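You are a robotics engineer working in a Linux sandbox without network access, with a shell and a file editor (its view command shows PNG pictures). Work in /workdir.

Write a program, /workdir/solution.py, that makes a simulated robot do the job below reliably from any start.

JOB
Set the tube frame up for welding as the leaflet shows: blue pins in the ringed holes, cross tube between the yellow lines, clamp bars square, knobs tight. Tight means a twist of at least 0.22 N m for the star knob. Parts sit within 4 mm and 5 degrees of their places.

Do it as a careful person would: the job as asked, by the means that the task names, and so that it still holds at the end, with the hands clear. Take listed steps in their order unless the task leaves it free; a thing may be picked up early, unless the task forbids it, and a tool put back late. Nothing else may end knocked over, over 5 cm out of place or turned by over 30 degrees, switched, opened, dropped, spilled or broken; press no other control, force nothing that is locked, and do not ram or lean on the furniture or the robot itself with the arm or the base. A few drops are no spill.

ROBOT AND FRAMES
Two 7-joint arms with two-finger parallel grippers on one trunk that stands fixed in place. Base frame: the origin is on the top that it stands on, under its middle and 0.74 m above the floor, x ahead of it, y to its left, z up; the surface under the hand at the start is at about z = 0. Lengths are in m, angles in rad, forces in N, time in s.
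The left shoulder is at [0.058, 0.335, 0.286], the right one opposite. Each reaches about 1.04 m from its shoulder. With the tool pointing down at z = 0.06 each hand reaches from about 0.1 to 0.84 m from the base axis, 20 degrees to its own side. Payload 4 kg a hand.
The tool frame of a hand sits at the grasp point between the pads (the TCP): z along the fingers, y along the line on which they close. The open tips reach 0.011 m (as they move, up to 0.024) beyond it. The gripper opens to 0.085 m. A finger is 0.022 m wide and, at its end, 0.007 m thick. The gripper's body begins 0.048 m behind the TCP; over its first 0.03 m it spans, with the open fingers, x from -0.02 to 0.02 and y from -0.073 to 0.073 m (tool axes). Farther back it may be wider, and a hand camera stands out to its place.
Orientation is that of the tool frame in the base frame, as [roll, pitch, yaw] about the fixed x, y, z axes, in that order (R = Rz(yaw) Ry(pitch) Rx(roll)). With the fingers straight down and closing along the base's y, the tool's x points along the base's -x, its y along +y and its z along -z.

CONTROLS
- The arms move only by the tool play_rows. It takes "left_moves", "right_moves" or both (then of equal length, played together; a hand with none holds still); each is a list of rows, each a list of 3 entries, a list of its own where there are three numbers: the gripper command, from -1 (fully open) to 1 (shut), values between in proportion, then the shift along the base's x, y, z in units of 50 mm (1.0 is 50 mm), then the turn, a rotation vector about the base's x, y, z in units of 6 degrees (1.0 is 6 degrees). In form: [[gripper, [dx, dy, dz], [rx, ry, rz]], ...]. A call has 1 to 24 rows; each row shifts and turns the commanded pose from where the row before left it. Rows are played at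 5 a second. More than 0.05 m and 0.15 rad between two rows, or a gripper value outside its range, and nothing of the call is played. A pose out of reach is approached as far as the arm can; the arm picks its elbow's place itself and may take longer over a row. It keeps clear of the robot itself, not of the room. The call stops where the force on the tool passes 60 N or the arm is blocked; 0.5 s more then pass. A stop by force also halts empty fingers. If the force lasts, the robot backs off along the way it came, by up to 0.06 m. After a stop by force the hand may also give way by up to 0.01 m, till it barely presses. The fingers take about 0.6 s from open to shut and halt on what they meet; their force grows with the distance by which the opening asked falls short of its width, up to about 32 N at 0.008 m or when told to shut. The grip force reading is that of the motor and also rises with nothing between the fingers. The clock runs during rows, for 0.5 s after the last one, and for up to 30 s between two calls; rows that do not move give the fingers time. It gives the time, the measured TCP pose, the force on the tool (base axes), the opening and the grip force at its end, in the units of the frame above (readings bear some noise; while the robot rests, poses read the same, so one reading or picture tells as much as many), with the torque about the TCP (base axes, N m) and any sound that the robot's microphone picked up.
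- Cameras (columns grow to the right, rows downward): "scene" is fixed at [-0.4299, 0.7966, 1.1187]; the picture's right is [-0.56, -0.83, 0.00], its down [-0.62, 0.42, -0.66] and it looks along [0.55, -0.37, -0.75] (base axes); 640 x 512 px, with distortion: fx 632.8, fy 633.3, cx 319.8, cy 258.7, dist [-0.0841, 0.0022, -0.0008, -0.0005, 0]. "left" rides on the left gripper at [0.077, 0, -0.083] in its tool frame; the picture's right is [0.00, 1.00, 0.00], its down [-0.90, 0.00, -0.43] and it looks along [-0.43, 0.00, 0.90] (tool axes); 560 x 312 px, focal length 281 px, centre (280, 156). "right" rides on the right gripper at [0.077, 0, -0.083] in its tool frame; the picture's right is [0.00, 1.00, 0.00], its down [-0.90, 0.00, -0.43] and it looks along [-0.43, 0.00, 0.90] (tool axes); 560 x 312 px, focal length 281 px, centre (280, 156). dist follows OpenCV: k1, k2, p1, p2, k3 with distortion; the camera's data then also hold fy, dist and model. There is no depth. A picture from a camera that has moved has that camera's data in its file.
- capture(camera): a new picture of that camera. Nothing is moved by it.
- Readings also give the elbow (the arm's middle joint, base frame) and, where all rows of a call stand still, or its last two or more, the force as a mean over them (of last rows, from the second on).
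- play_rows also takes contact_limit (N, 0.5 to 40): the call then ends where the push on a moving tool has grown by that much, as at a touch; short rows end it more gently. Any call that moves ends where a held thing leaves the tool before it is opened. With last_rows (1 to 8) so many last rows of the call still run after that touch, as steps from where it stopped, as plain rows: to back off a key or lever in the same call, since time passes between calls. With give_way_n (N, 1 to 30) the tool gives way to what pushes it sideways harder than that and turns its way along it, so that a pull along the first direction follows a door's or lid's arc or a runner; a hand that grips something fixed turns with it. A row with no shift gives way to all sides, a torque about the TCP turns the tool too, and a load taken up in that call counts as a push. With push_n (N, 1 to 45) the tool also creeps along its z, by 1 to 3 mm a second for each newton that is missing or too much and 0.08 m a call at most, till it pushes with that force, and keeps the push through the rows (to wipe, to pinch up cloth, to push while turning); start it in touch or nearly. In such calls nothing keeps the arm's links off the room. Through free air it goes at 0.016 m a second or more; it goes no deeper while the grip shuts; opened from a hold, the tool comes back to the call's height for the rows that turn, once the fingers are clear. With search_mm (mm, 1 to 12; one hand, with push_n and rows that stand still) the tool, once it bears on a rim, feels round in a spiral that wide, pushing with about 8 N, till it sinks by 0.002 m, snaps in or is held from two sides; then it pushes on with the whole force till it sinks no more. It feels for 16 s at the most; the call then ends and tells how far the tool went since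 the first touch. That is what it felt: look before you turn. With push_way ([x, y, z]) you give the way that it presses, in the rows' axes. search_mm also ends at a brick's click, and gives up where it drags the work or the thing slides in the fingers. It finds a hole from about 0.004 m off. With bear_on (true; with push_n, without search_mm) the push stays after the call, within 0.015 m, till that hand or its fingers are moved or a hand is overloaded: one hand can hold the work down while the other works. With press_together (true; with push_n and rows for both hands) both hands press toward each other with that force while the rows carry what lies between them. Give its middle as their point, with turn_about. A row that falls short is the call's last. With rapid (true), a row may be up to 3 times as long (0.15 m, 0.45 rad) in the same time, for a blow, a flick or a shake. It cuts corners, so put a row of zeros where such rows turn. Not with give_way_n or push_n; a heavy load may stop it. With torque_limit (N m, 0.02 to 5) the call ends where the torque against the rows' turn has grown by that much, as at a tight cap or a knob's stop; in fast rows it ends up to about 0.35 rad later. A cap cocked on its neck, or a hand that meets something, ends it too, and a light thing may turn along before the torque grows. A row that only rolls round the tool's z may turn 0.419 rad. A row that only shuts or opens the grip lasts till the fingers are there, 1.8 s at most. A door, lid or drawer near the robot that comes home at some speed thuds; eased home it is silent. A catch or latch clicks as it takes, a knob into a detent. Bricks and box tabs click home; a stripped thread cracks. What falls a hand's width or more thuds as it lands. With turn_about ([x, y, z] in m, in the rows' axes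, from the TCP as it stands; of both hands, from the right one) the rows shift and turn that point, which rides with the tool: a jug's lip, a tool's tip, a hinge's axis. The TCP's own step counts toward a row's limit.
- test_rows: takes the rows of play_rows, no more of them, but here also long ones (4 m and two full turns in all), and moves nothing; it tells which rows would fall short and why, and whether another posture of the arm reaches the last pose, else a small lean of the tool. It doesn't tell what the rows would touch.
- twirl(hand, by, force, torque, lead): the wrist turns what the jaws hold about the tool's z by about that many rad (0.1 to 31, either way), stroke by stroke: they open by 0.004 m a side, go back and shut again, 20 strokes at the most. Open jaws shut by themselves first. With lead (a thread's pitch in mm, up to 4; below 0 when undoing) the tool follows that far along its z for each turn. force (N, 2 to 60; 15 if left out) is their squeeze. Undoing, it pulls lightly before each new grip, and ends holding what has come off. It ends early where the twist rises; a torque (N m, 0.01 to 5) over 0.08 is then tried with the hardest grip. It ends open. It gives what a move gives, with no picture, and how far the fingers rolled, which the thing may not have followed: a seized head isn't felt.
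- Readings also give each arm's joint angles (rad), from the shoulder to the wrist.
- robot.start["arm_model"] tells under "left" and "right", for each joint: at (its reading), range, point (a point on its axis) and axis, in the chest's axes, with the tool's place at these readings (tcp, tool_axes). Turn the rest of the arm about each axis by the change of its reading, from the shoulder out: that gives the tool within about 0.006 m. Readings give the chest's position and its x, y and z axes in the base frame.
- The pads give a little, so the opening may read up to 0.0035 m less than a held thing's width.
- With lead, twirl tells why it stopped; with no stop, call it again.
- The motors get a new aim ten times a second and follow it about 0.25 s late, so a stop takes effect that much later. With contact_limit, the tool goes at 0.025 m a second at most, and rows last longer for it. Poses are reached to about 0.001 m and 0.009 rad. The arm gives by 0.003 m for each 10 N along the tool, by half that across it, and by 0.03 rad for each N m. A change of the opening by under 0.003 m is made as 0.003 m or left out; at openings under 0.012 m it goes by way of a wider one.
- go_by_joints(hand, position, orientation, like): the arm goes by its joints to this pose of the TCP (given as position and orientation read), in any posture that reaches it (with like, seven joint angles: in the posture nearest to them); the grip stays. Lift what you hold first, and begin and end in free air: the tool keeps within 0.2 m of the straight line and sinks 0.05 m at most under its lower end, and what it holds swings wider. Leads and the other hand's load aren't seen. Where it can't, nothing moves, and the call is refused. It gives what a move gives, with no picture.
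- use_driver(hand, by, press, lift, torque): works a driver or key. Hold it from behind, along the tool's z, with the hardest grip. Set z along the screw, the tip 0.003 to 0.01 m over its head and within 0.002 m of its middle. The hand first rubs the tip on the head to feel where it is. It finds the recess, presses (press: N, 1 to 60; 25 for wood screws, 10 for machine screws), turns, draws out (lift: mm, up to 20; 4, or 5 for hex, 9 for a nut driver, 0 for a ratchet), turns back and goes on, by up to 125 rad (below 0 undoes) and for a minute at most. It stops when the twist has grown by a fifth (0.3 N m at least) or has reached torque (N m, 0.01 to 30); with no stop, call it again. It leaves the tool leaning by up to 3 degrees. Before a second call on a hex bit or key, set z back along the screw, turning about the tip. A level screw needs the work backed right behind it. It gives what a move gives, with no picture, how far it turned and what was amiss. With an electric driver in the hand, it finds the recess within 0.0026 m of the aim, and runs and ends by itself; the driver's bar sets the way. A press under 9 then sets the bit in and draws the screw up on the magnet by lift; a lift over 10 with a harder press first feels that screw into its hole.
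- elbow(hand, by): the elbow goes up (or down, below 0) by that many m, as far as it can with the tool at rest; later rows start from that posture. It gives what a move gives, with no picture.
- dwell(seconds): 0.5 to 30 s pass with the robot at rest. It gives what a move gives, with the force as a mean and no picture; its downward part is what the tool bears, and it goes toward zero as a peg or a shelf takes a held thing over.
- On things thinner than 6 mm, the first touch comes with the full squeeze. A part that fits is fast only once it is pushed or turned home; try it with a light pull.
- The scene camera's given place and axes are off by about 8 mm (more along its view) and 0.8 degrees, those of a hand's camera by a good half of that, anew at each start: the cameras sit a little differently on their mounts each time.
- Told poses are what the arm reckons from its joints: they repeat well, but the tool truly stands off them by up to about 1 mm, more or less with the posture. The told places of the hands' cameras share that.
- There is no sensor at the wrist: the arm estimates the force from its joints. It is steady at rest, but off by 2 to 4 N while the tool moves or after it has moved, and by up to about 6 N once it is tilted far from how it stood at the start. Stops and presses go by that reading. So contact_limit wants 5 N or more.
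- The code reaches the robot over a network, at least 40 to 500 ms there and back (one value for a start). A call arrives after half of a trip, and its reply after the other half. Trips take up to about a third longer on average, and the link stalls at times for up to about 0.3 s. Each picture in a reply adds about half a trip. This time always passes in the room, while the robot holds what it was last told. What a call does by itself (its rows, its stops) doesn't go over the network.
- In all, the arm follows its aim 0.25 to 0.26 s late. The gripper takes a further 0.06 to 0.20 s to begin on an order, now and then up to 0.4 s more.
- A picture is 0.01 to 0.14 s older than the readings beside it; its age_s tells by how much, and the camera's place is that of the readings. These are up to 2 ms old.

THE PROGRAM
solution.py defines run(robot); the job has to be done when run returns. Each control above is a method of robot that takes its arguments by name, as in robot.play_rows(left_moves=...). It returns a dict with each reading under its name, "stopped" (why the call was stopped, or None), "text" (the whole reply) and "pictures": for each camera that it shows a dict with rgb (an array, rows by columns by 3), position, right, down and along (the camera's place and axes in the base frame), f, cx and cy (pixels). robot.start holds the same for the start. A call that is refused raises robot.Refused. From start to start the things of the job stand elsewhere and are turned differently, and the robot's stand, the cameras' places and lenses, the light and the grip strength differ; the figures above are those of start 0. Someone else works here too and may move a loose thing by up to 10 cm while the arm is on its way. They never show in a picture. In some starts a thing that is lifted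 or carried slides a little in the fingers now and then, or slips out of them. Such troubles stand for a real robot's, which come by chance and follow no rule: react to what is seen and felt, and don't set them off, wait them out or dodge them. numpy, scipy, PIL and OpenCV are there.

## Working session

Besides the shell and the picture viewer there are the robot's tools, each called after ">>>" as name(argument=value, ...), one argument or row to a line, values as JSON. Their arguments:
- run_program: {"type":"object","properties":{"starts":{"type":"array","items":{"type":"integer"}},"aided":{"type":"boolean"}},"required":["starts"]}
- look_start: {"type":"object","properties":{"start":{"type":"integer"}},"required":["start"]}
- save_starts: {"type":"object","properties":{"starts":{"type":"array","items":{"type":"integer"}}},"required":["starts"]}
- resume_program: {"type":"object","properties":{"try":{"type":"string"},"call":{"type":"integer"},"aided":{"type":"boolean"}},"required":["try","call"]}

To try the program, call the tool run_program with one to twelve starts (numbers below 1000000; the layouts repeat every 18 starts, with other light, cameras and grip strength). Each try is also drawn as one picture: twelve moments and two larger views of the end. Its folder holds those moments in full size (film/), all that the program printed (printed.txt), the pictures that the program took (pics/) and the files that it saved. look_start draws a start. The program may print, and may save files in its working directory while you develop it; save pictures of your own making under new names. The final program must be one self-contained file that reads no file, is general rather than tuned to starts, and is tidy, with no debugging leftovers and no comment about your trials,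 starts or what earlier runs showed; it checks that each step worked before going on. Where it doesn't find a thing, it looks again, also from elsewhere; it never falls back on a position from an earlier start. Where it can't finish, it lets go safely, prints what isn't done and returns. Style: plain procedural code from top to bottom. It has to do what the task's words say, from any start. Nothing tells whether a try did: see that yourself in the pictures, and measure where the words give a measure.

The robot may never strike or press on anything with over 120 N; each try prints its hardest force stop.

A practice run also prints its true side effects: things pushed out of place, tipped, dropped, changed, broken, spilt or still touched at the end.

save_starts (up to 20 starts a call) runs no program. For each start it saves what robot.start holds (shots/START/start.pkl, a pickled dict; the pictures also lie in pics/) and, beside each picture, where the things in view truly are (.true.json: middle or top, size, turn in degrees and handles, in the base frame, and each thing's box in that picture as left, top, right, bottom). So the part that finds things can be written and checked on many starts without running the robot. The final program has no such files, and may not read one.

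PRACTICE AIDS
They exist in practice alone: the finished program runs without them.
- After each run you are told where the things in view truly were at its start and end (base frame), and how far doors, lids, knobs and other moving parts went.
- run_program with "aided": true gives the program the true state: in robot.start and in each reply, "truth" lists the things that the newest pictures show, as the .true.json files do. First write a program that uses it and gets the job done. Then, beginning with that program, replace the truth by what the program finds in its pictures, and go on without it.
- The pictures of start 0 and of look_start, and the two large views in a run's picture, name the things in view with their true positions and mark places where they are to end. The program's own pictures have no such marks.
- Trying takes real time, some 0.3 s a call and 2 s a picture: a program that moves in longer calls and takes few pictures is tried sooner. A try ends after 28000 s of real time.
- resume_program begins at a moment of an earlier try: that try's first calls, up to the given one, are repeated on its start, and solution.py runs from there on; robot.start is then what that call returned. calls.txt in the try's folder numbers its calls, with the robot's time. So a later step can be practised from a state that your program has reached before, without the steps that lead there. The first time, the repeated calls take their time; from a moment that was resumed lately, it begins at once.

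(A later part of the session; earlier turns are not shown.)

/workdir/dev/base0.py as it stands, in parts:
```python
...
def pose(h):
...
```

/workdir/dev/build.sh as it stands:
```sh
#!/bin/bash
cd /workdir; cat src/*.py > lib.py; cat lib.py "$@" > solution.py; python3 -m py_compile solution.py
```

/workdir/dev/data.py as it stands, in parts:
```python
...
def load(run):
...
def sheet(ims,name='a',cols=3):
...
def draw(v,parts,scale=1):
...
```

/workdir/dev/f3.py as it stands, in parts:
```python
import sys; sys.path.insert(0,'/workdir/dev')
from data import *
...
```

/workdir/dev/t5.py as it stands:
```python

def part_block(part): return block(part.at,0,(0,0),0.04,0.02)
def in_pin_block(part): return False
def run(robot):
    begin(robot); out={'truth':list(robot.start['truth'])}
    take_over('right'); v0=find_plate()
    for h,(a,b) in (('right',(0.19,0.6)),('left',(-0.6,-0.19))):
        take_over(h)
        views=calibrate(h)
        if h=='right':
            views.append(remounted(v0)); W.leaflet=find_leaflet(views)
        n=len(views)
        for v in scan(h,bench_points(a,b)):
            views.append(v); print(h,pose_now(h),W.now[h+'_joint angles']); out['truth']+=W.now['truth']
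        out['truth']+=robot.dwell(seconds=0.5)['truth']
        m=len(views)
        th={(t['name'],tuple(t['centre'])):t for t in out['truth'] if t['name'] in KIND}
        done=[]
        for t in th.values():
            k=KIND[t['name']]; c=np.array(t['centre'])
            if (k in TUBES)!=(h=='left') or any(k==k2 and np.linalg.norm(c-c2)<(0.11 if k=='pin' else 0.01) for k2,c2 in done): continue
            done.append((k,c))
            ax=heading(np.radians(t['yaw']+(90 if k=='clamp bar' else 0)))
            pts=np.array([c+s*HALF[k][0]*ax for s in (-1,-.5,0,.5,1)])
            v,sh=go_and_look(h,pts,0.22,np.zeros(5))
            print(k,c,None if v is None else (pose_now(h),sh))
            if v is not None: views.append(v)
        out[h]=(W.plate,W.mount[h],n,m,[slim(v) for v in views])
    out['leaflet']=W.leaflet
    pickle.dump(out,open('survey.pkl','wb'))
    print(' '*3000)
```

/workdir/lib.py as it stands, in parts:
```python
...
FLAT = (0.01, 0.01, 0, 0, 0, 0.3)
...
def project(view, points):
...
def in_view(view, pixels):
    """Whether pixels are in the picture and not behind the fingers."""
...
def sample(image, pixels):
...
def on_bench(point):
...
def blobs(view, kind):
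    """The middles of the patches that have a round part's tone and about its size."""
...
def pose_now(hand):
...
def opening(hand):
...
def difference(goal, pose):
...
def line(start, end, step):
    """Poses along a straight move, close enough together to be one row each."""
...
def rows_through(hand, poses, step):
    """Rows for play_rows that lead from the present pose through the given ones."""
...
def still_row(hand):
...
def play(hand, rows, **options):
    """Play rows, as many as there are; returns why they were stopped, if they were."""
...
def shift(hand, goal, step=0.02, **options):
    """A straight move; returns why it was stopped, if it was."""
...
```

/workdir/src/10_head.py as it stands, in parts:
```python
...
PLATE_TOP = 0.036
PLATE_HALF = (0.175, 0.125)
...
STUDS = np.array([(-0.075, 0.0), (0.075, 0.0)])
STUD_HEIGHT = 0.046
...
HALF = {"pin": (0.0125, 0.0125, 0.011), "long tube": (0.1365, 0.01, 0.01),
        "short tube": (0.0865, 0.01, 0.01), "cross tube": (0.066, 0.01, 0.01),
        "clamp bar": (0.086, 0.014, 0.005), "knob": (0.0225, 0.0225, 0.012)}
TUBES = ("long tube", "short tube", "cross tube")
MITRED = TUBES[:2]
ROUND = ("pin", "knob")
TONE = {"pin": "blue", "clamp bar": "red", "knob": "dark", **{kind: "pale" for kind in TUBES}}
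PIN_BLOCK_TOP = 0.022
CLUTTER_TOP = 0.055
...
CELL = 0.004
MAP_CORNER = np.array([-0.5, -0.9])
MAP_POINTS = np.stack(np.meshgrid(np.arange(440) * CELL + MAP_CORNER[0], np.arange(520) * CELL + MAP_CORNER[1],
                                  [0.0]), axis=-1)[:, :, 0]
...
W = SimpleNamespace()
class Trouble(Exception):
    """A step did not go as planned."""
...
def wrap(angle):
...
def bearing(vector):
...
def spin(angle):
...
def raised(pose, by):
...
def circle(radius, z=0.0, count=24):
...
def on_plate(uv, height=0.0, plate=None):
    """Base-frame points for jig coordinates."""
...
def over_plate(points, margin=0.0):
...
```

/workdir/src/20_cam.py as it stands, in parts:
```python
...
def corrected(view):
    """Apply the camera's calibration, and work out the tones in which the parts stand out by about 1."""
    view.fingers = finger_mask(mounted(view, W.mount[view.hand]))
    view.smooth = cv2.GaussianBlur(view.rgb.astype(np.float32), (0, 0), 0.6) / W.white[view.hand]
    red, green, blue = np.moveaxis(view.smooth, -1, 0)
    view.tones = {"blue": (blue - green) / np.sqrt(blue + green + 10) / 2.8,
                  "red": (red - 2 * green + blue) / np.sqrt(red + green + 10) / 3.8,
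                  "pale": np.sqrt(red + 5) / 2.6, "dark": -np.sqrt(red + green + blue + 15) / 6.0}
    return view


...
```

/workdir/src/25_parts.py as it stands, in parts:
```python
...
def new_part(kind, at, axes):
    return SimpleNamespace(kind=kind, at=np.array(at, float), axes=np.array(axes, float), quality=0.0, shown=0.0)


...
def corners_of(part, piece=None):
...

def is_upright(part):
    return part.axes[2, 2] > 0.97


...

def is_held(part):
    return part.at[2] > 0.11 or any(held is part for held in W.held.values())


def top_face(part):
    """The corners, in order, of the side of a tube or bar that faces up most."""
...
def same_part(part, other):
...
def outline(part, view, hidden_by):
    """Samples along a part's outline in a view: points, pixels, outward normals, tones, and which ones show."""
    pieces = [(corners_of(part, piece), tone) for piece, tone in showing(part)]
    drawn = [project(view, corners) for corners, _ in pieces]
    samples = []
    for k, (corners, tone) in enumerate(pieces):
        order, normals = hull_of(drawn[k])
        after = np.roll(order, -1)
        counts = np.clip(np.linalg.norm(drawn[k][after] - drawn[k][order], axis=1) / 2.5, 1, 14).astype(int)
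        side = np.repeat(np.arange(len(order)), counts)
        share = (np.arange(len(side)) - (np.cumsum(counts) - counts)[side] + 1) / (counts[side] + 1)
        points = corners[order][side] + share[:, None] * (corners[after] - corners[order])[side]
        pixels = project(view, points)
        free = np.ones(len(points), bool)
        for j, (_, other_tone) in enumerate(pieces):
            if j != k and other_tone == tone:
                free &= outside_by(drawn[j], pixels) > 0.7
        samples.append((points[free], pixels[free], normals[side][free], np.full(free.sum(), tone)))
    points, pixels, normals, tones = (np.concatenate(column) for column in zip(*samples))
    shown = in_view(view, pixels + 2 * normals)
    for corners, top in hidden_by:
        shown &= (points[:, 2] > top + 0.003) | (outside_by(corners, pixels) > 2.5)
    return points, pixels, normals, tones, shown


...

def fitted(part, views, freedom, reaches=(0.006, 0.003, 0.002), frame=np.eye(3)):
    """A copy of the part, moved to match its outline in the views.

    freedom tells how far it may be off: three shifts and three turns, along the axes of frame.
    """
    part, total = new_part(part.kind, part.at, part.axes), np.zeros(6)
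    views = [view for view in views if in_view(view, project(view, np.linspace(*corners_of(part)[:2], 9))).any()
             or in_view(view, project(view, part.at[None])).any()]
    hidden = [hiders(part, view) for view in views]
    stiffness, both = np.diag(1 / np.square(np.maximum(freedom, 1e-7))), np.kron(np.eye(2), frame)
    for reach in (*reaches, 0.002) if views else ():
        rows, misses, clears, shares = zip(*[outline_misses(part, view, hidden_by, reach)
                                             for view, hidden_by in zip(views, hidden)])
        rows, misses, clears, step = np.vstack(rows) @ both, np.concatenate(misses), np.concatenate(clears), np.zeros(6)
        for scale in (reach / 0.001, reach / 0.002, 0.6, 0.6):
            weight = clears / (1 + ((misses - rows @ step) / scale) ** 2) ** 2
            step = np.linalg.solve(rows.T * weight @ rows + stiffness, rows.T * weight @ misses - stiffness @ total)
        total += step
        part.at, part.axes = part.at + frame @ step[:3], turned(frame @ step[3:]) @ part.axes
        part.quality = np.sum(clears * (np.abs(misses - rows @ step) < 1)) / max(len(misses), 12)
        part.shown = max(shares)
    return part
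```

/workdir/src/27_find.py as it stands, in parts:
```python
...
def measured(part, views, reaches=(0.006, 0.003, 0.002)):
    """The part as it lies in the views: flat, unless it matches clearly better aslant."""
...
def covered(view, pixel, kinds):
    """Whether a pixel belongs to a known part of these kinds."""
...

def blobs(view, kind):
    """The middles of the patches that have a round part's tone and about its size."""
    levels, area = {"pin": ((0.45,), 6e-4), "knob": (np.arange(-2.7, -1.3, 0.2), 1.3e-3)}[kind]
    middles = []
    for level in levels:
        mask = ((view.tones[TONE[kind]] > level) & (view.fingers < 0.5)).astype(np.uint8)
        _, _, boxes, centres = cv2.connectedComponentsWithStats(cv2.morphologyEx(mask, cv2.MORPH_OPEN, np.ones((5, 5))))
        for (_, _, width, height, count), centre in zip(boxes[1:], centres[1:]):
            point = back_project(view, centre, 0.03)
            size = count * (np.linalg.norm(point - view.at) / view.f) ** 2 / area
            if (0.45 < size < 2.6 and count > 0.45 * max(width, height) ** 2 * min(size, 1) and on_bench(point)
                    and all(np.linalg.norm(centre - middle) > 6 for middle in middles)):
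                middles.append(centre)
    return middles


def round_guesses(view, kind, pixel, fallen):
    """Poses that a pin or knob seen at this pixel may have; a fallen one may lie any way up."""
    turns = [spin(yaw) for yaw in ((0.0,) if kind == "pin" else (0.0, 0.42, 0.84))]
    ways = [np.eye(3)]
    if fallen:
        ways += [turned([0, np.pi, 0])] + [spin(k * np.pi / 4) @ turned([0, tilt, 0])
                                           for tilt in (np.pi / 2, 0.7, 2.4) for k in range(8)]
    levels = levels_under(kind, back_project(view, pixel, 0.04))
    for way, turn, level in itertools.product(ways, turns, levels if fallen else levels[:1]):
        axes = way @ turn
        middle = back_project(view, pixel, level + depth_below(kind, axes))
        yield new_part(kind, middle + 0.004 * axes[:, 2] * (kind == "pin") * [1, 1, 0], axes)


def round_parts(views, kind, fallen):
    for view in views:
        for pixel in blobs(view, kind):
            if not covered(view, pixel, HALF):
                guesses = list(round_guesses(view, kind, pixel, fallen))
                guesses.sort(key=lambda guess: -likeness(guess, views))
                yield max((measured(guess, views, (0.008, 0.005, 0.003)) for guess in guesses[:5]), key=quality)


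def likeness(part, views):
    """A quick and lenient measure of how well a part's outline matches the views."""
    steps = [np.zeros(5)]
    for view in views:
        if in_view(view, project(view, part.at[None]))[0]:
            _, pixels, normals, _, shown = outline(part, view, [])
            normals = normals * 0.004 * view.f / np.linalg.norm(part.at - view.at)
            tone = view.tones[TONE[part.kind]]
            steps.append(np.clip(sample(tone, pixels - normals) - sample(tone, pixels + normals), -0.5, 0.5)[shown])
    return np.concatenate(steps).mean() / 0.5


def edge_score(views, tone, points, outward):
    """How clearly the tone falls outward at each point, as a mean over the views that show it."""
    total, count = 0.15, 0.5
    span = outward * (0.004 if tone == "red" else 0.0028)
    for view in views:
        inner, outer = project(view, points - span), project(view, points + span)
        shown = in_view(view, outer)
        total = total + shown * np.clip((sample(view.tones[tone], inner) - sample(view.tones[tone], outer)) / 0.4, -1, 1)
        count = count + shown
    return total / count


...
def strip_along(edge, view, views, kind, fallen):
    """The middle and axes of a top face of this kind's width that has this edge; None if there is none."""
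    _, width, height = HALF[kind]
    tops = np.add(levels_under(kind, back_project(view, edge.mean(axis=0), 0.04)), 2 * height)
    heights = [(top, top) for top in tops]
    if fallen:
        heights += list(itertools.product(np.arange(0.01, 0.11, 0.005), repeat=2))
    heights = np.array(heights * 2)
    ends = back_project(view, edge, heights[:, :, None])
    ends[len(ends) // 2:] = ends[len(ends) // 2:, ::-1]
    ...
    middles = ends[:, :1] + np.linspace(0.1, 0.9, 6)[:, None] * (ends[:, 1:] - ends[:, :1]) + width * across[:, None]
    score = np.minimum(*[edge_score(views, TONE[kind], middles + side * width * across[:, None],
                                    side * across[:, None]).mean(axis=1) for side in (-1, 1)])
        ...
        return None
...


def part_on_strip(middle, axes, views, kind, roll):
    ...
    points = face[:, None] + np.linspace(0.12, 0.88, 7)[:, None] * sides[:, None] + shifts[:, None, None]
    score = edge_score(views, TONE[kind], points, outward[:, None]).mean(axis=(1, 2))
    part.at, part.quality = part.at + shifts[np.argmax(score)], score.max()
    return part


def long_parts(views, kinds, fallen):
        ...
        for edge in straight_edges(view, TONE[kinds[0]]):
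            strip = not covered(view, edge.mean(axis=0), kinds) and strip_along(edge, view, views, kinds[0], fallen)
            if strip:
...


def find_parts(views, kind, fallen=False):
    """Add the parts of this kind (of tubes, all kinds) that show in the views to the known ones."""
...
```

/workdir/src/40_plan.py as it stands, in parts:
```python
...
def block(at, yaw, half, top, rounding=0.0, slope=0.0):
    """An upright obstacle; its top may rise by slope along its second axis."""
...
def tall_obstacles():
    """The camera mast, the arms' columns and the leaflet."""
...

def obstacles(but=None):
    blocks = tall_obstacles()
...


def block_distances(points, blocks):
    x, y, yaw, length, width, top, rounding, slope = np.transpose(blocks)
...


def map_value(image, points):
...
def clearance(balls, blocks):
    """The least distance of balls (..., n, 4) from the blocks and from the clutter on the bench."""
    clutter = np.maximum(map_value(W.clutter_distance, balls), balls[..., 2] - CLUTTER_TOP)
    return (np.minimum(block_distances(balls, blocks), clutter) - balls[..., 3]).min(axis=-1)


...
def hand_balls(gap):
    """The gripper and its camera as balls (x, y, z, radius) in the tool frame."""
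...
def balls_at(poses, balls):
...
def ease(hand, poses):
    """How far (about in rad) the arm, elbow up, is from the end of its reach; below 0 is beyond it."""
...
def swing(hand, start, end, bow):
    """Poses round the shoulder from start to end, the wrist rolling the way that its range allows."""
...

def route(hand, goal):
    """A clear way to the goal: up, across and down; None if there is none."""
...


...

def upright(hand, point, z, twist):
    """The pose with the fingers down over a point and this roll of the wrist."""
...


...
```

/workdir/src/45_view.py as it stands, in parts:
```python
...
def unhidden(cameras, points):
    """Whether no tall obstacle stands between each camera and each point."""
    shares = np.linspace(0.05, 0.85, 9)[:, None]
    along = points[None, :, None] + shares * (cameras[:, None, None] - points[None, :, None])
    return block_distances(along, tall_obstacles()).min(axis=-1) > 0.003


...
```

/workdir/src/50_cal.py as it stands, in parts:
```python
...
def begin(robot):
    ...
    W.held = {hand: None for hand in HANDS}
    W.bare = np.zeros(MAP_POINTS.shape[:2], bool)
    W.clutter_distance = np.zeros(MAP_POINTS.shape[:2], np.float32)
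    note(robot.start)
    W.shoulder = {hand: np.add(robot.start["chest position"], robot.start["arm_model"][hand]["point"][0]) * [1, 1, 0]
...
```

View /workdir/view/a.png

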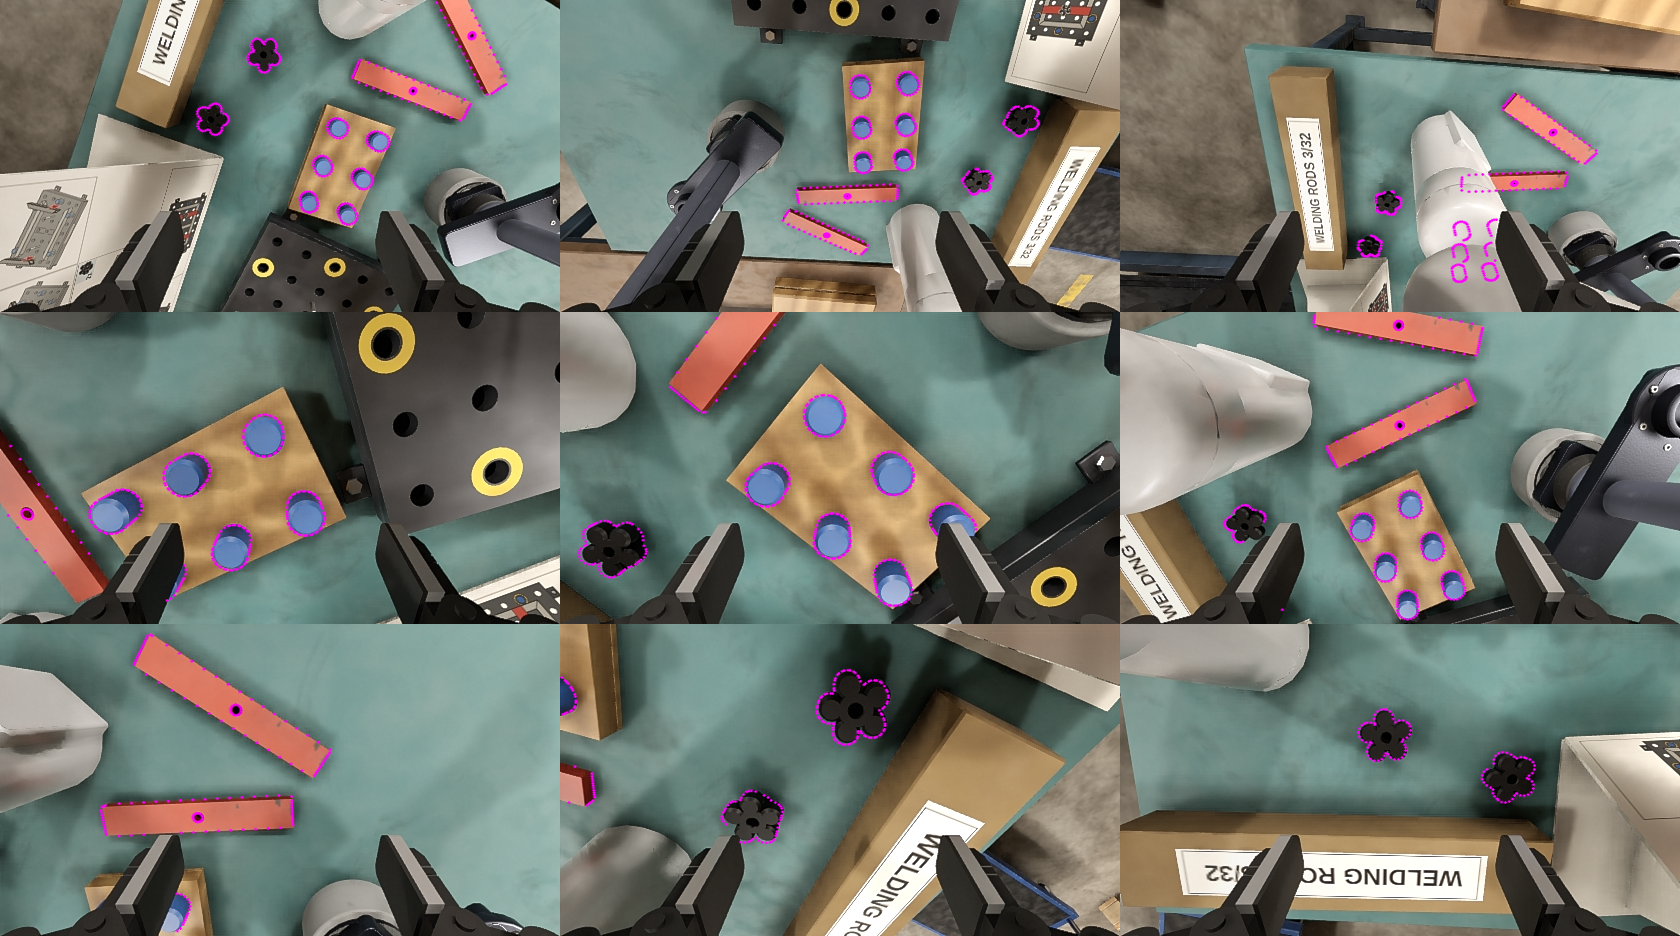

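```bash
cd /workdir; python3 - <<'E'
def sub(p,*pairs):
    s=open(p).read()
    for a,b in pairs:
        assert s.count(a)==1,(p,a,s.count(a))
        s=s.replace(a,b)
    open(p,'w').write(s)
open('dev/ed.py','w').write('''def sub(p,*pairs):
    p='/workdir/src/'+p if '/' not in p else p
    s=open(p).read()
    for a,b in pairs:
        assert s.count(a)==1,(p,a,s.count(a))
        s=s.replace(a,b)
    open(p,'w').write(s)
def cut(p,start,end,new):
    p='/workdir/src/'+p if '/' not in p else p
    s=open(p).read(); assert s.count(start)==1,(start,s.count(start)); i=s.index(start); j=s.index(end,i+len(start)) if end else len(s)
    open(p,'w').write(s[:i]+new+s[j:])
''')
E
python3 - <<'E'
import sys; sys.path.insert(0,'/workdir/dev')
from ed import *
sub('10_head.py',('''TUBES = ("long''','''COUNT = {"pin": 6, "long tube": 2, "short tube": 2, "cross tube": 1, "clamp bar": 2, "knob": 2}
TUBES = ("long'''))
sub('25_parts.py',
('''quality=0.0, shown=0.0)''','''quality=0.0, shown=0.0,
                           views=[], sure=False)'''),
('''def is_held(part):
    return part.at[2] > 0.11 or any(held is part for held in W.held.values())


''',''),
('''    shown = in_view(view, pixels + 2 * normals)
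''','''    shown = in_view(view, pixels + 2 * normals) & unhidden(view.at[None], points)[0]
'''),
('''    views = [view for view in views if in_view(view, project(view, np.linspace(*corners_of(part)[:2], 9))).any()
             or in_view(view, project(view, part.at[None])).any()]
''','''    views = [view for view in views if shows(view, spine_of(part)).any()]
'''),
('''def is_upright(part):''','''def spine_of(part):
    return part.at + np.linspace(-1, 1, 9)[:, None] * HALF[part.kind][0] * part.axes[:, 0]


def is_upright(part):'''),
('''def fitted(part''','''def shows(view, points):
    return in_view(view, project(view, points)) & unhidden(view.at[None], points)[0]


def fitted(part'''),
('''        part.shown = max(shares)
''','''        part.shown, part.views = max(shares), views
'''))
sub('27_find.py',
('''                guesses = list(round_guesses(view, kind, pixel, fallen))
                guesses.sort(key=lambda guess: -likeness(guess, views))
                yield max((measured(guess, views, (0.008, 0.005, 0.003)) for guess in guesses[:5]), key=quality)
''','''                guesses = [(likeness(guess, views), guess) for guess in round_guesses(view, kind, pixel, fallen)]
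                guesses = [guess for score, guess in sorted(guesses, key=lambda pair: -pair[0])[:6] if score > 0.5]
                if guesses:
                    yield max((measured(guess, views, (0.008, 0.005, 0.003)) for guess in guesses), key=quality)
'''),
('''        if in_view(view, project(view, part.at[None]))[0]:''','''        if shows(view, part.at[None])[0]:'''),
('''    score = np.minimum(*[edge_score''','''    views = [other for other in views if unhidden(other.at[None], middles[0]).all()]
    score = np.minimum(*[edge_score'''),
('''    total, count = 0.15, 0.5
''','''    total, count = np.full(points.shape[:-1], 0.15), 0.5
'''),
('''    score = edge_score(views, TONE[kind], points''','''    views = [view for view in views if unhidden(view.at[None], spine_of(part)).all()]
    score = edge_score(views, TONE[kind], points'''),
('''part.at + shifts[np.argmax(score)], score.max()''','''part.at + shifts[np.argmax(score)], score.max() - 0.05 * abs(np.sin(roll))'''),
('''            strip = not covered(view, edge.mean(axis=0), kinds) and''','''            strip = not covered(view, edge.mean(axis=0), TUBES + kinds) and'''),
)
cut('27_find.py','def find_parts(',None,'''def known(kind):
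    return [part for part in W.parts if part.kind == kind]


def forget(part):
    W.parts = [other for other in W.parts if other is not part]
    W.last_seen[part.kind] = part.at


def find_parts(views, kind, fallen=False):
    """Add the missing parts of this kind (of tubes, all kinds) that show in the views to the known ones."""
    kinds = tuple(other for other in (TUBES if kind in TUBES else (kind,)) if len(known(other)) < COUNT[other])
    if not kinds:
        return
    first = len(W.parts)
    for part in round_parts(views, kind, fallen) if kind in ROUND else long_parts(views, kinds, fallen):
        if part.quality > 0.68 and part.shown > 0.5 and not any(same_part(part, other) for other in W.parts):
            W.parts.append(part)
    W.parts, found = W.parts[:first], W.parts[first:]
    for part in sorted(found, key=lambda part: -part.quality - 0.3 * part.shown - 0.1 * min(len(part.views), 2)):
        if len(known(part.kind)) < COUNT[part.kind]:
            part.sure = not fallen and part.quality > 0.88 and part.shown > 0.8 and part.axes[2, 2] > 0.9999
            W.parts.append(part)
    for view in views:
        update_map(view)


def update_map(view):
    """Lower the map where a view shows the green bench or a known part; the rest counts as clutter."""
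    red, green, blue = np.moveaxis(cv2.blur(view.smooth, (3, 3)), -1, 0)
    bench = (green - red > 0.045 * (green + red)) & (np.abs(blue - green) < 0.08 * (blue + green))
    explained = np.zeros(bench.shape, np.uint8)
    for part in W.parts:
        if shows(view, spine_of(part)).any():
            cv2.fillConvexPoly(explained, cv2.convexHull(np.round(project(view, corners_of(part))).astype(np.int32)), 1)
    near = np.linalg.norm(MAP_POINTS - view.at * [1, 1, 0], axis=-1) < 1.5 * view.at[2]
    pixels, heights = project(view, MAP_POINTS[near]), W.heights[near]
    shown = in_view(view, pixels)
    heights[shown & (sample(cv2.dilate(explained, np.ones((7, 7))), pixels) > 0) & (heights > PIN_BLOCK_TOP)] = 0
    heights[shown & (sample(cv2.erode(bench.astype(np.uint8), np.ones((2, 2))), pixels) > 0)] = 0
    W.heights[near] = heights
    W.heights[over_plate(MAP_POINTS, 0.004)] = 0
    for part in filter(in_pin_block, W.parts):
        distance = np.linalg.norm(MAP_POINTS - part.at * [1, 1, 0], axis=-1)
        W.heights[(distance < 0.022) | ((distance < 0.05) & (W.heights > 0))] = PIN_BLOCK_TOP
    for top in (PIN_BLOCK_TOP, CLUTTER_TOP):
        taken = cv2.morphologyEx((W.heights >= top).astype(np.uint8), cv2.MORPH_OPEN, np.ones((3, 3)))
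        W.distance_to[top] = cv2.distanceTransform(1 - taken, cv2.DIST_L2, 5) * CELL - CELL / 2
''')
cut('40_plan.py','def obstacles(','def block_distances','''def part_block(part):
    """The upright box, or for a round part the cylinder, that holds a part."""
    corners, yaw = corners_of(part), bearing(part.axes[:, 0])
    if part.kind in ROUND:
        return block(part.at, 0, (0, 0), corners[:, 2].max(), np.linalg.norm((corners - part.at)[:, :2], axis=1).max())
    return block(part.at, yaw, np.abs((corners - part.at) @ spin(yaw)).max(axis=0), corners[:, 2].max())


def part_balls(part):
    """Balls (x, y, z, radius) that roughly fill a part."""
    if part.kind == "pin":
        balls = [(0, 0, 0, 0.0135), (0, 0, -0.019, 0.009)]
    elif part.kind == "knob":
        balls = [(*at, 0.012) for at in circle(0.012, count=5)]
    else:
        reach = HALF[part.kind][0] - 0.01
        balls = [(x, 0, 0, 0.012) for x in np.linspace(-reach, reach, int(reach / 0.008))]
    balls = np.array(balls)
    return np.column_stack([part.at + balls[:, :3] @ part.axes.T, balls[:, 3]])


def obstacles(but=None):
    blocks = tall_obstacles() + [block((0, 0), 0, (2, 2), 0.0)]
    if W.plate is not None:
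        blocks.append(block(W.plate, W.plate[2], PLATE_HALF, PLATE_TOP))
        blocks += [block(stud, 0, (0, 0), PLATE_TOP + STUD_HEIGHT, 0.004) for stud in on_plate(STUDS)]
    return np.array(blocks + [part_block(part) for part in W.parts if part is not but])


''')
sub('40_plan.py',('''    clutter = np.maximum(map_value(W.clutter_distance, balls), balls[..., 2] - CLUTTER_TOP)
    return (np.minimum(block_distances(balls, blocks), clutter) - balls[..., 3]).min(axis=-1)
''','''    distances = [np.hypot(np.maximum(map_value(image, balls), 0), np.maximum(balls[..., 2] - top, 0))
                 for top, image in W.distance_to.items()]
    return (np.min([block_distances(balls, blocks)] + distances, axis=0) - balls[..., 3]).min(axis=-1)
'''))
cut('40_plan.py','def route(','def upright','''def way_between(hand, start, goal, balls, blocks):
    """A clear way from start to goal: up, across and down; None if there is none."""
    ends = np.array([start, goal])
    room = clearance(balls_at(ends, balls), blocks) - 0.002
    head_room = (block_distances(balls_at(ends, balls), tall_obstacles()) - balls[:, 3]).min() - 0.003
    least_ease = min(0.0, ease(hand, ends).min() - 0.03)
    for margin, height in itertools.product((0.02, 0.01), (0.0, 0.1, 0.115, 0.13, 0.15, 0.17, 0.2, 0.24, 0.29, 0.34)):
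        first, last = (raised(pose, max(height - pose[2], 0)) for pose in ends)
        wanted = np.minimum(margin, [room[0], head_room, room[1]])
        if clearance(balls_at(np.array([first, last]), balls), blocks).min() < wanted[1]:
            continue
        for bow in (0.0, -0.06, 0.06, -0.13, 0.13):
            legs = [line(start, first, 0.03), swing(hand, first, last, bow), line(last, goal, 0.03)]
            if all(ease(hand, leg).min() >= least_ease and clearance(balls_at(leg, balls), blocks).min() >= need
                   for leg, need in zip(legs, wanted)):
                poses = np.vstack([start] + legs)
                return poses[1:][np.abs(wrap(np.diff(poses, axis=0))).max(axis=1) > 2e-4]
    return None


def laden(gap, held):
    return hand_balls(gap) if held is None else np.vstack([hand_balls(gap), part_balls(held)])


def route(hand, goal):
    return way_between(hand, pose_now(hand), goal, laden(opening(hand), W.held[hand]), obstacles())


def arrived(hand, goal):
    miss = difference(goal, pose_now(hand))
    return np.linalg.norm(miss[:3]) < 0.006 and np.linalg.norm(miss[3:]) < 0.05


def follow(hand, way):
    if not len(way):
        return
    stop = play(hand, rows_through(hand, way, 0.04) + [still_row(hand)])
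    if not stop and not arrived(hand, way[-1]) and np.linalg.norm((way[-1] - pose_now(hand))[:3]) < 0.03:
        stop = shift(hand, way[-1], 0.01)
    if stop:
        raise Trouble("the %s hand was stopped: %s" % (hand, stop))
    if not arrived(hand, way[-1]):
        raise Trouble("the %s hand fell short" % hand)


def travel(hand, goal):
    way = route(hand, goal)
    if way is None:
        raise Trouble("no clear way for the %s hand" % hand)
    follow(hand, way)


''')
sub('45_view.py',('''    shares = np.linspace(0.05, 0.85, 9)[:, None]
    along = points[None, :, None] + shares * (cameras[:, None, None] - points[None, :, None])
    return block_distances(along, tall_obstacles()).min(axis=-1) > 0.003
''','''    shares = np.linspace(0.03, 0.85, 12)[:, None]
    along = points[None, :, None] + shares * (cameras[:, None, None] - points[None, :, None])
    return block_distances(along, tall_obstacles()).min(axis=-1) > 0.006
'''))
sub('50_cal.py',('''    W.bare = np.zeros(MAP_POINTS.shape[:2], bool)
    W.clutter_distance = np.zeros(MAP_POINTS.shape[:2], np.float32)
''','''    W.heights = np.full(MAP_POINTS.shape[:2], CLUTTER_TOP)
    W.distance_to = {CLUTTER_TOP: np.zeros(MAP_POINTS.shape[:2], np.float32)}
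    W.last_seen = {}
'''))
E
dev/build.sh; cat >> dev/f3.py <<'E'
    for v in o['left'][0]+o['right'][0]: update_map(v)
    im=np.repeat((255-W.heights*3500).astype(np.uint8)[...,None],3,2)
    for p in W.parts: cv2.polylines(im,[cv2.convexHull(((corners_of(p)[:,:2]-MAP_CORNER)/CELL).round().astype(np.int32))],True,(255,0,0))
    ims=globals().get('ims',[])+[cv2.resize(im[70:450,50:400],None,fx=1.6,fy=1.6)]
sheet(ims)
E
python3 dev/f3.py
```

```text
010_start18 [0.3 0.5 0.5 0.9]  pi100/100 pi100/100 pi100/100 pi100/100 pi100/100 pi100/100 cl100/100 cl100/100 kn97/100 lo100/100 sh100/100 sh100/100 cr100/100 lo98/100 MISS[knob [0.678 0.051 0.012]]
010_start19 [0.4 0.6 0.9 0.7]  pi100/100 pi100/100 pi100/100 pi100/100 pi100/100 pi100/100 cl100/100 cl100/100 kn100/100 kn98/100 lo100/100 sh100/100 sh100/100 lo99/100 cr91/100
010_start21 [0.4 0.5 1.1 0.7]  pi100/100 pi100/100 pi100/100 pi100/100 pi100/100 pi99/100 cl96/100 cl90/100 kn100/100 kn83/100 lo100/100 sh100/100 sh100/100 cr100/100 lo99/100
010_start23 [0.4 0.7 0.9 0.8]  pi100/100 pi100/100 pi100/100 pi99/100 pi97/100 pi96/100 cl92/98 cl85/100 kn96/100 kn90/100 lo100/100 lo100/100 cr99/100 sh100/89 sh95/84
010_start24 [0.3 0.4 0.8 0.7]  pi100/100 pi100/100 pi100/100 pi100/100 pi100/100 pi100/100 cl100/100 cl100/100 kn94/100 kn93/100 lo100/100 sh100/100 lo99/100 cr98/100 sh98/100
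010_start25 [0.3 0.4 0.7 1.1]  pi100/100 pi100/100 pi100/100 pi100/100 pi100/100 pi100/100 cl100/100 cl99/100 kn89/100 sh100/100 sh100/100 lo99/100 lo98/100 cr93/100 MISS[knob [ 0.298 -0.262  0.012]]
```

View /workdir/view/a.png

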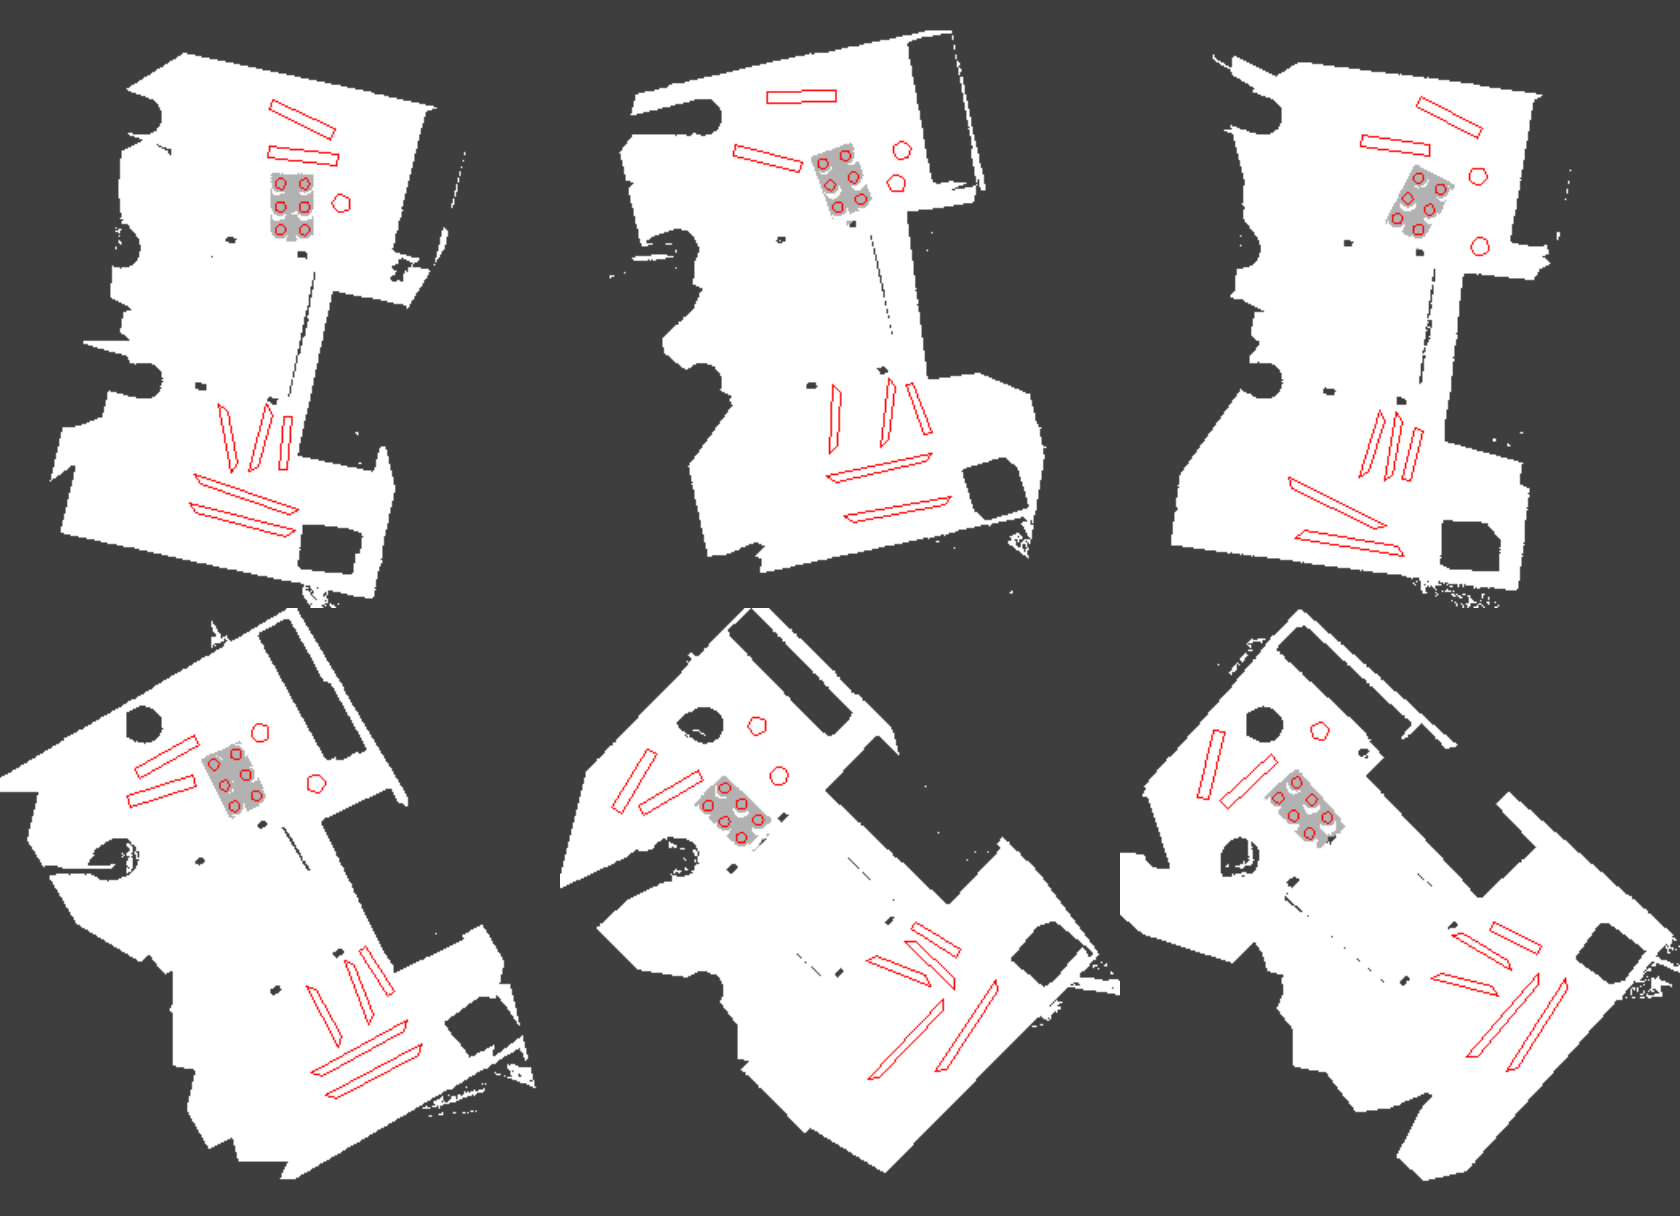

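```bash
cd /workdir; python3 - <<'E'
import sys; sys.path.insert(0,'/workdir/dev')
from data import *
np.set_printoptions(precision=3,suppress=True)
ims=[]
for r,at in (('010_start18',(.678,.051)),('010_start25',(.298,-.262))):
    o,t=load(r); W.parts=[]; p=min(t,key=lambda p:np.linalg.norm(p.at[:2]-at)); vs=o['right'][1]+o['right'][0][:1]
    for v in vs:
        px=project(v,p.at)
        if not in_view(v,px[None])[0]: continue
        b=[c for c in blobs(v,'knob') if np.linalg.norm(c-px)<15]; f=fitted(p,[v],FLAT)
        print(r,px,shows(v,p.at[None]),on_bench(p.at),b,'q',f.quality,f.shown,[round(likeness(g,vs),2) for c in b for g in round_guesses(v,'knob',c,False)])
        c=np.clip(px.astype(int),[70,39],[560-71,312-40]); ims.append(draw(v,[f],4)[4*(c[1]-39):4*(c[1]+39),4*(c[0]-70):4*(c[0]+70)])
sheet(ims)
E
```

```text
010_start18 [ 54.171 125.604] [ True] True [array([ 50.289, 118.076])] q 0.8887843796793296 1.0 [np.float64(0.41), np.float64(0.23), np.float64(0.32)]
010_start18 [ 96.441 242.776] [ True] True [] q 0.8695652173913043 0.5227272727272727 []
010_start25 [212.777 118.322] [ True] True [] q 0.9545454545454546 1.0 []
010_start25 [459.114 118.559] [ True] True [] q 0.7813695270730101 1.0 []
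010_start25 [249.828 244.17 ] [ True] True [array([240.405, 244.892])] q 0.65 1.0 [np.float64(0.3), np.float64(0.22), np.float64(0.21)]
```

View /workdir/view/a.png

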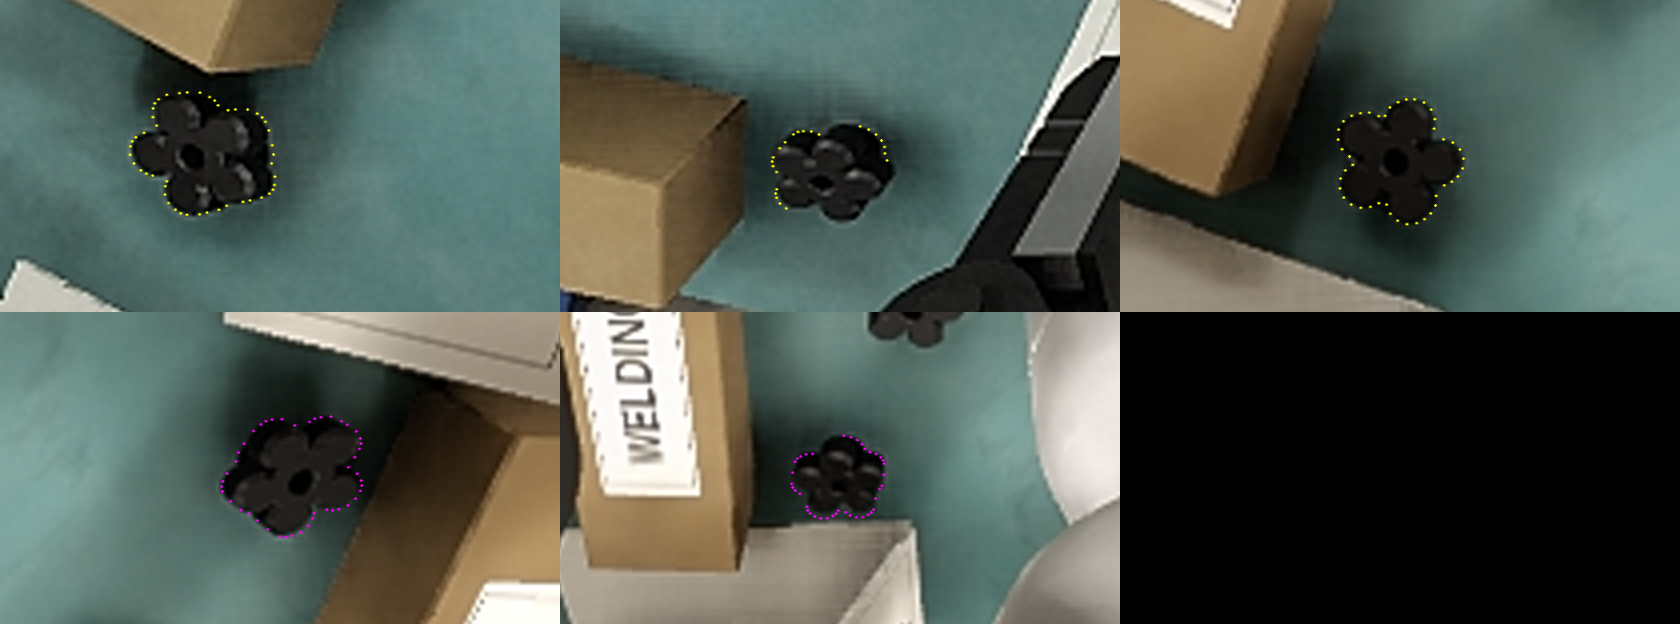

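```bash
cd /workdir; python3 - <<'E'
import sys; sys.path.insert(0,'/workdir/dev')
from ed import *
sub('20_cam.py',('''"dark": -np.sqrt(red + green + blue + 15) / 6.0}''','''
                  "dark": -np.sqrt(red + green + blue + 5 * np.abs(cv2.blur(green - red, (3, 3))) + 15) / 6.5}'''),
 ('''/ 2.6, \n''','''/ 2.6,\n'''))
cut('27_find.py','def blobs(','def round_guesses','''def blobs(view, kind):
    """The pixels of patches that have a round part's tone and about its size, the clearest first."""
    radius, least, contrast = {"pin": (0.009, 0.45, 0.4), "knob": (0.017, -2.45, 0.22)}[kind]
    steps = np.arange(-1.3, 1.3, 0.0025 / view.at[2]) * view.at[2]
    points = np.stack(np.meshgrid(view.at[0] + steps, view.at[1] + steps, [0.03]), axis=-1)[:, :, 0]
    pixels, cells = project(view, points), radius / 0.0025
    tone = sample(view.tones[TONE[kind]], pixels)
    inside, blurred = cv2.GaussianBlur(tone, (0, 0), cells / 2), cv2.GaussianBlur(tone, (0, 0), 1.0)
    rim = [np.roll(blurred, np.round(step[:2]).astype(int), axis=(0, 1)) for step in circle(cells + 5.5, count=8)]
    score = (inside - np.sort(rim, axis=0)[5]) * (inside > least) * in_view(view, pixels)
    peaks = (score > contrast) & (score == ndimage.maximum_filter(score, int(3 * cells)))
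    return [pixels[peaks][k] for k in np.argsort(-score[peaks]) if on_bench(points[peaks][k])]


''')
sub('27_find.py',('if score > 0.5]','if score > 0.35]'))
E
dev/build.sh; python3 dev/f3.py; python3 dev/f2.py | grep -E "knob|dark"
```

```text
010_start18 [0.5 0.5 2.  1. ]  pi100/100 pi100/100 pi100/100 pi100/100 pi100/100 pi100/100 cl100/100 cl100/100 kn99/100 kn85/100 lo100/100 sh100/100 sh100/100 cr100/100 lo98/100
010_start19 [0.6 0.7 3.3 0.8]  pi100/100 pi100/100 pi100/100 pi100/100 pi100/100 pi99/100 cl100/100 cl100/100 kn100/100 kn98/100 lo100/100 sh100/100 sh100/100 lo99/100 cr91/100
010_start21 [0.6 0.6 3.  0.9]  pi100/100 pi100/100 pi100/100 pi100/100 pi100/100 pi98/100 cl96/100 cl88/100 kn98/100 kn76/100 lo100/100 sh100/100 sh100/100 cr100/100 lo99/100
010_start23 [0.6 0.7 2.4 0.8]  pi100/100 pi100/100 pi100/100 pi99/100 pi96/100 pi96/100 cl92/98 cl85/100 kn90/100 kn90/100 lo100/100 lo100/100 cr99/100 sh100/89 sh95/84
010_start24 [0.4 0.5 2.  0.7]  pi100/100 pi100/100 pi100/100 pi100/100 pi100/100 pi100/100 cl100/100 cl100/100 kn92/100 kn89/100 lo100/100 sh100/100 lo99/100 cr98/100 sh98/100
010_start25 [0.4 0.5 1.8 1.2]  pi100/100 pi100/100 pi100/100 pi100/100 pi100/100 pi100/100 cl100/100 cl99/100 kn98/100 kn79/100 sh100/100 sh100/100 lo99/100 lo98/100 cr93/100
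('clamp bar', np.str_('dark'), 'top end') 382 miss [-0.83 -0.24  0.39] slope [0.5  0.59 0.84]
('knob', np.str_('dark'), 'low') 464 miss [-0.68 -0.19  0.21] slope [0.08 0.24 0.49]
('knob', np.str_('dark'), 'top') 1045 miss [-0.8  -0.29  0.02] slope [0.12 0.35 0.53]
```

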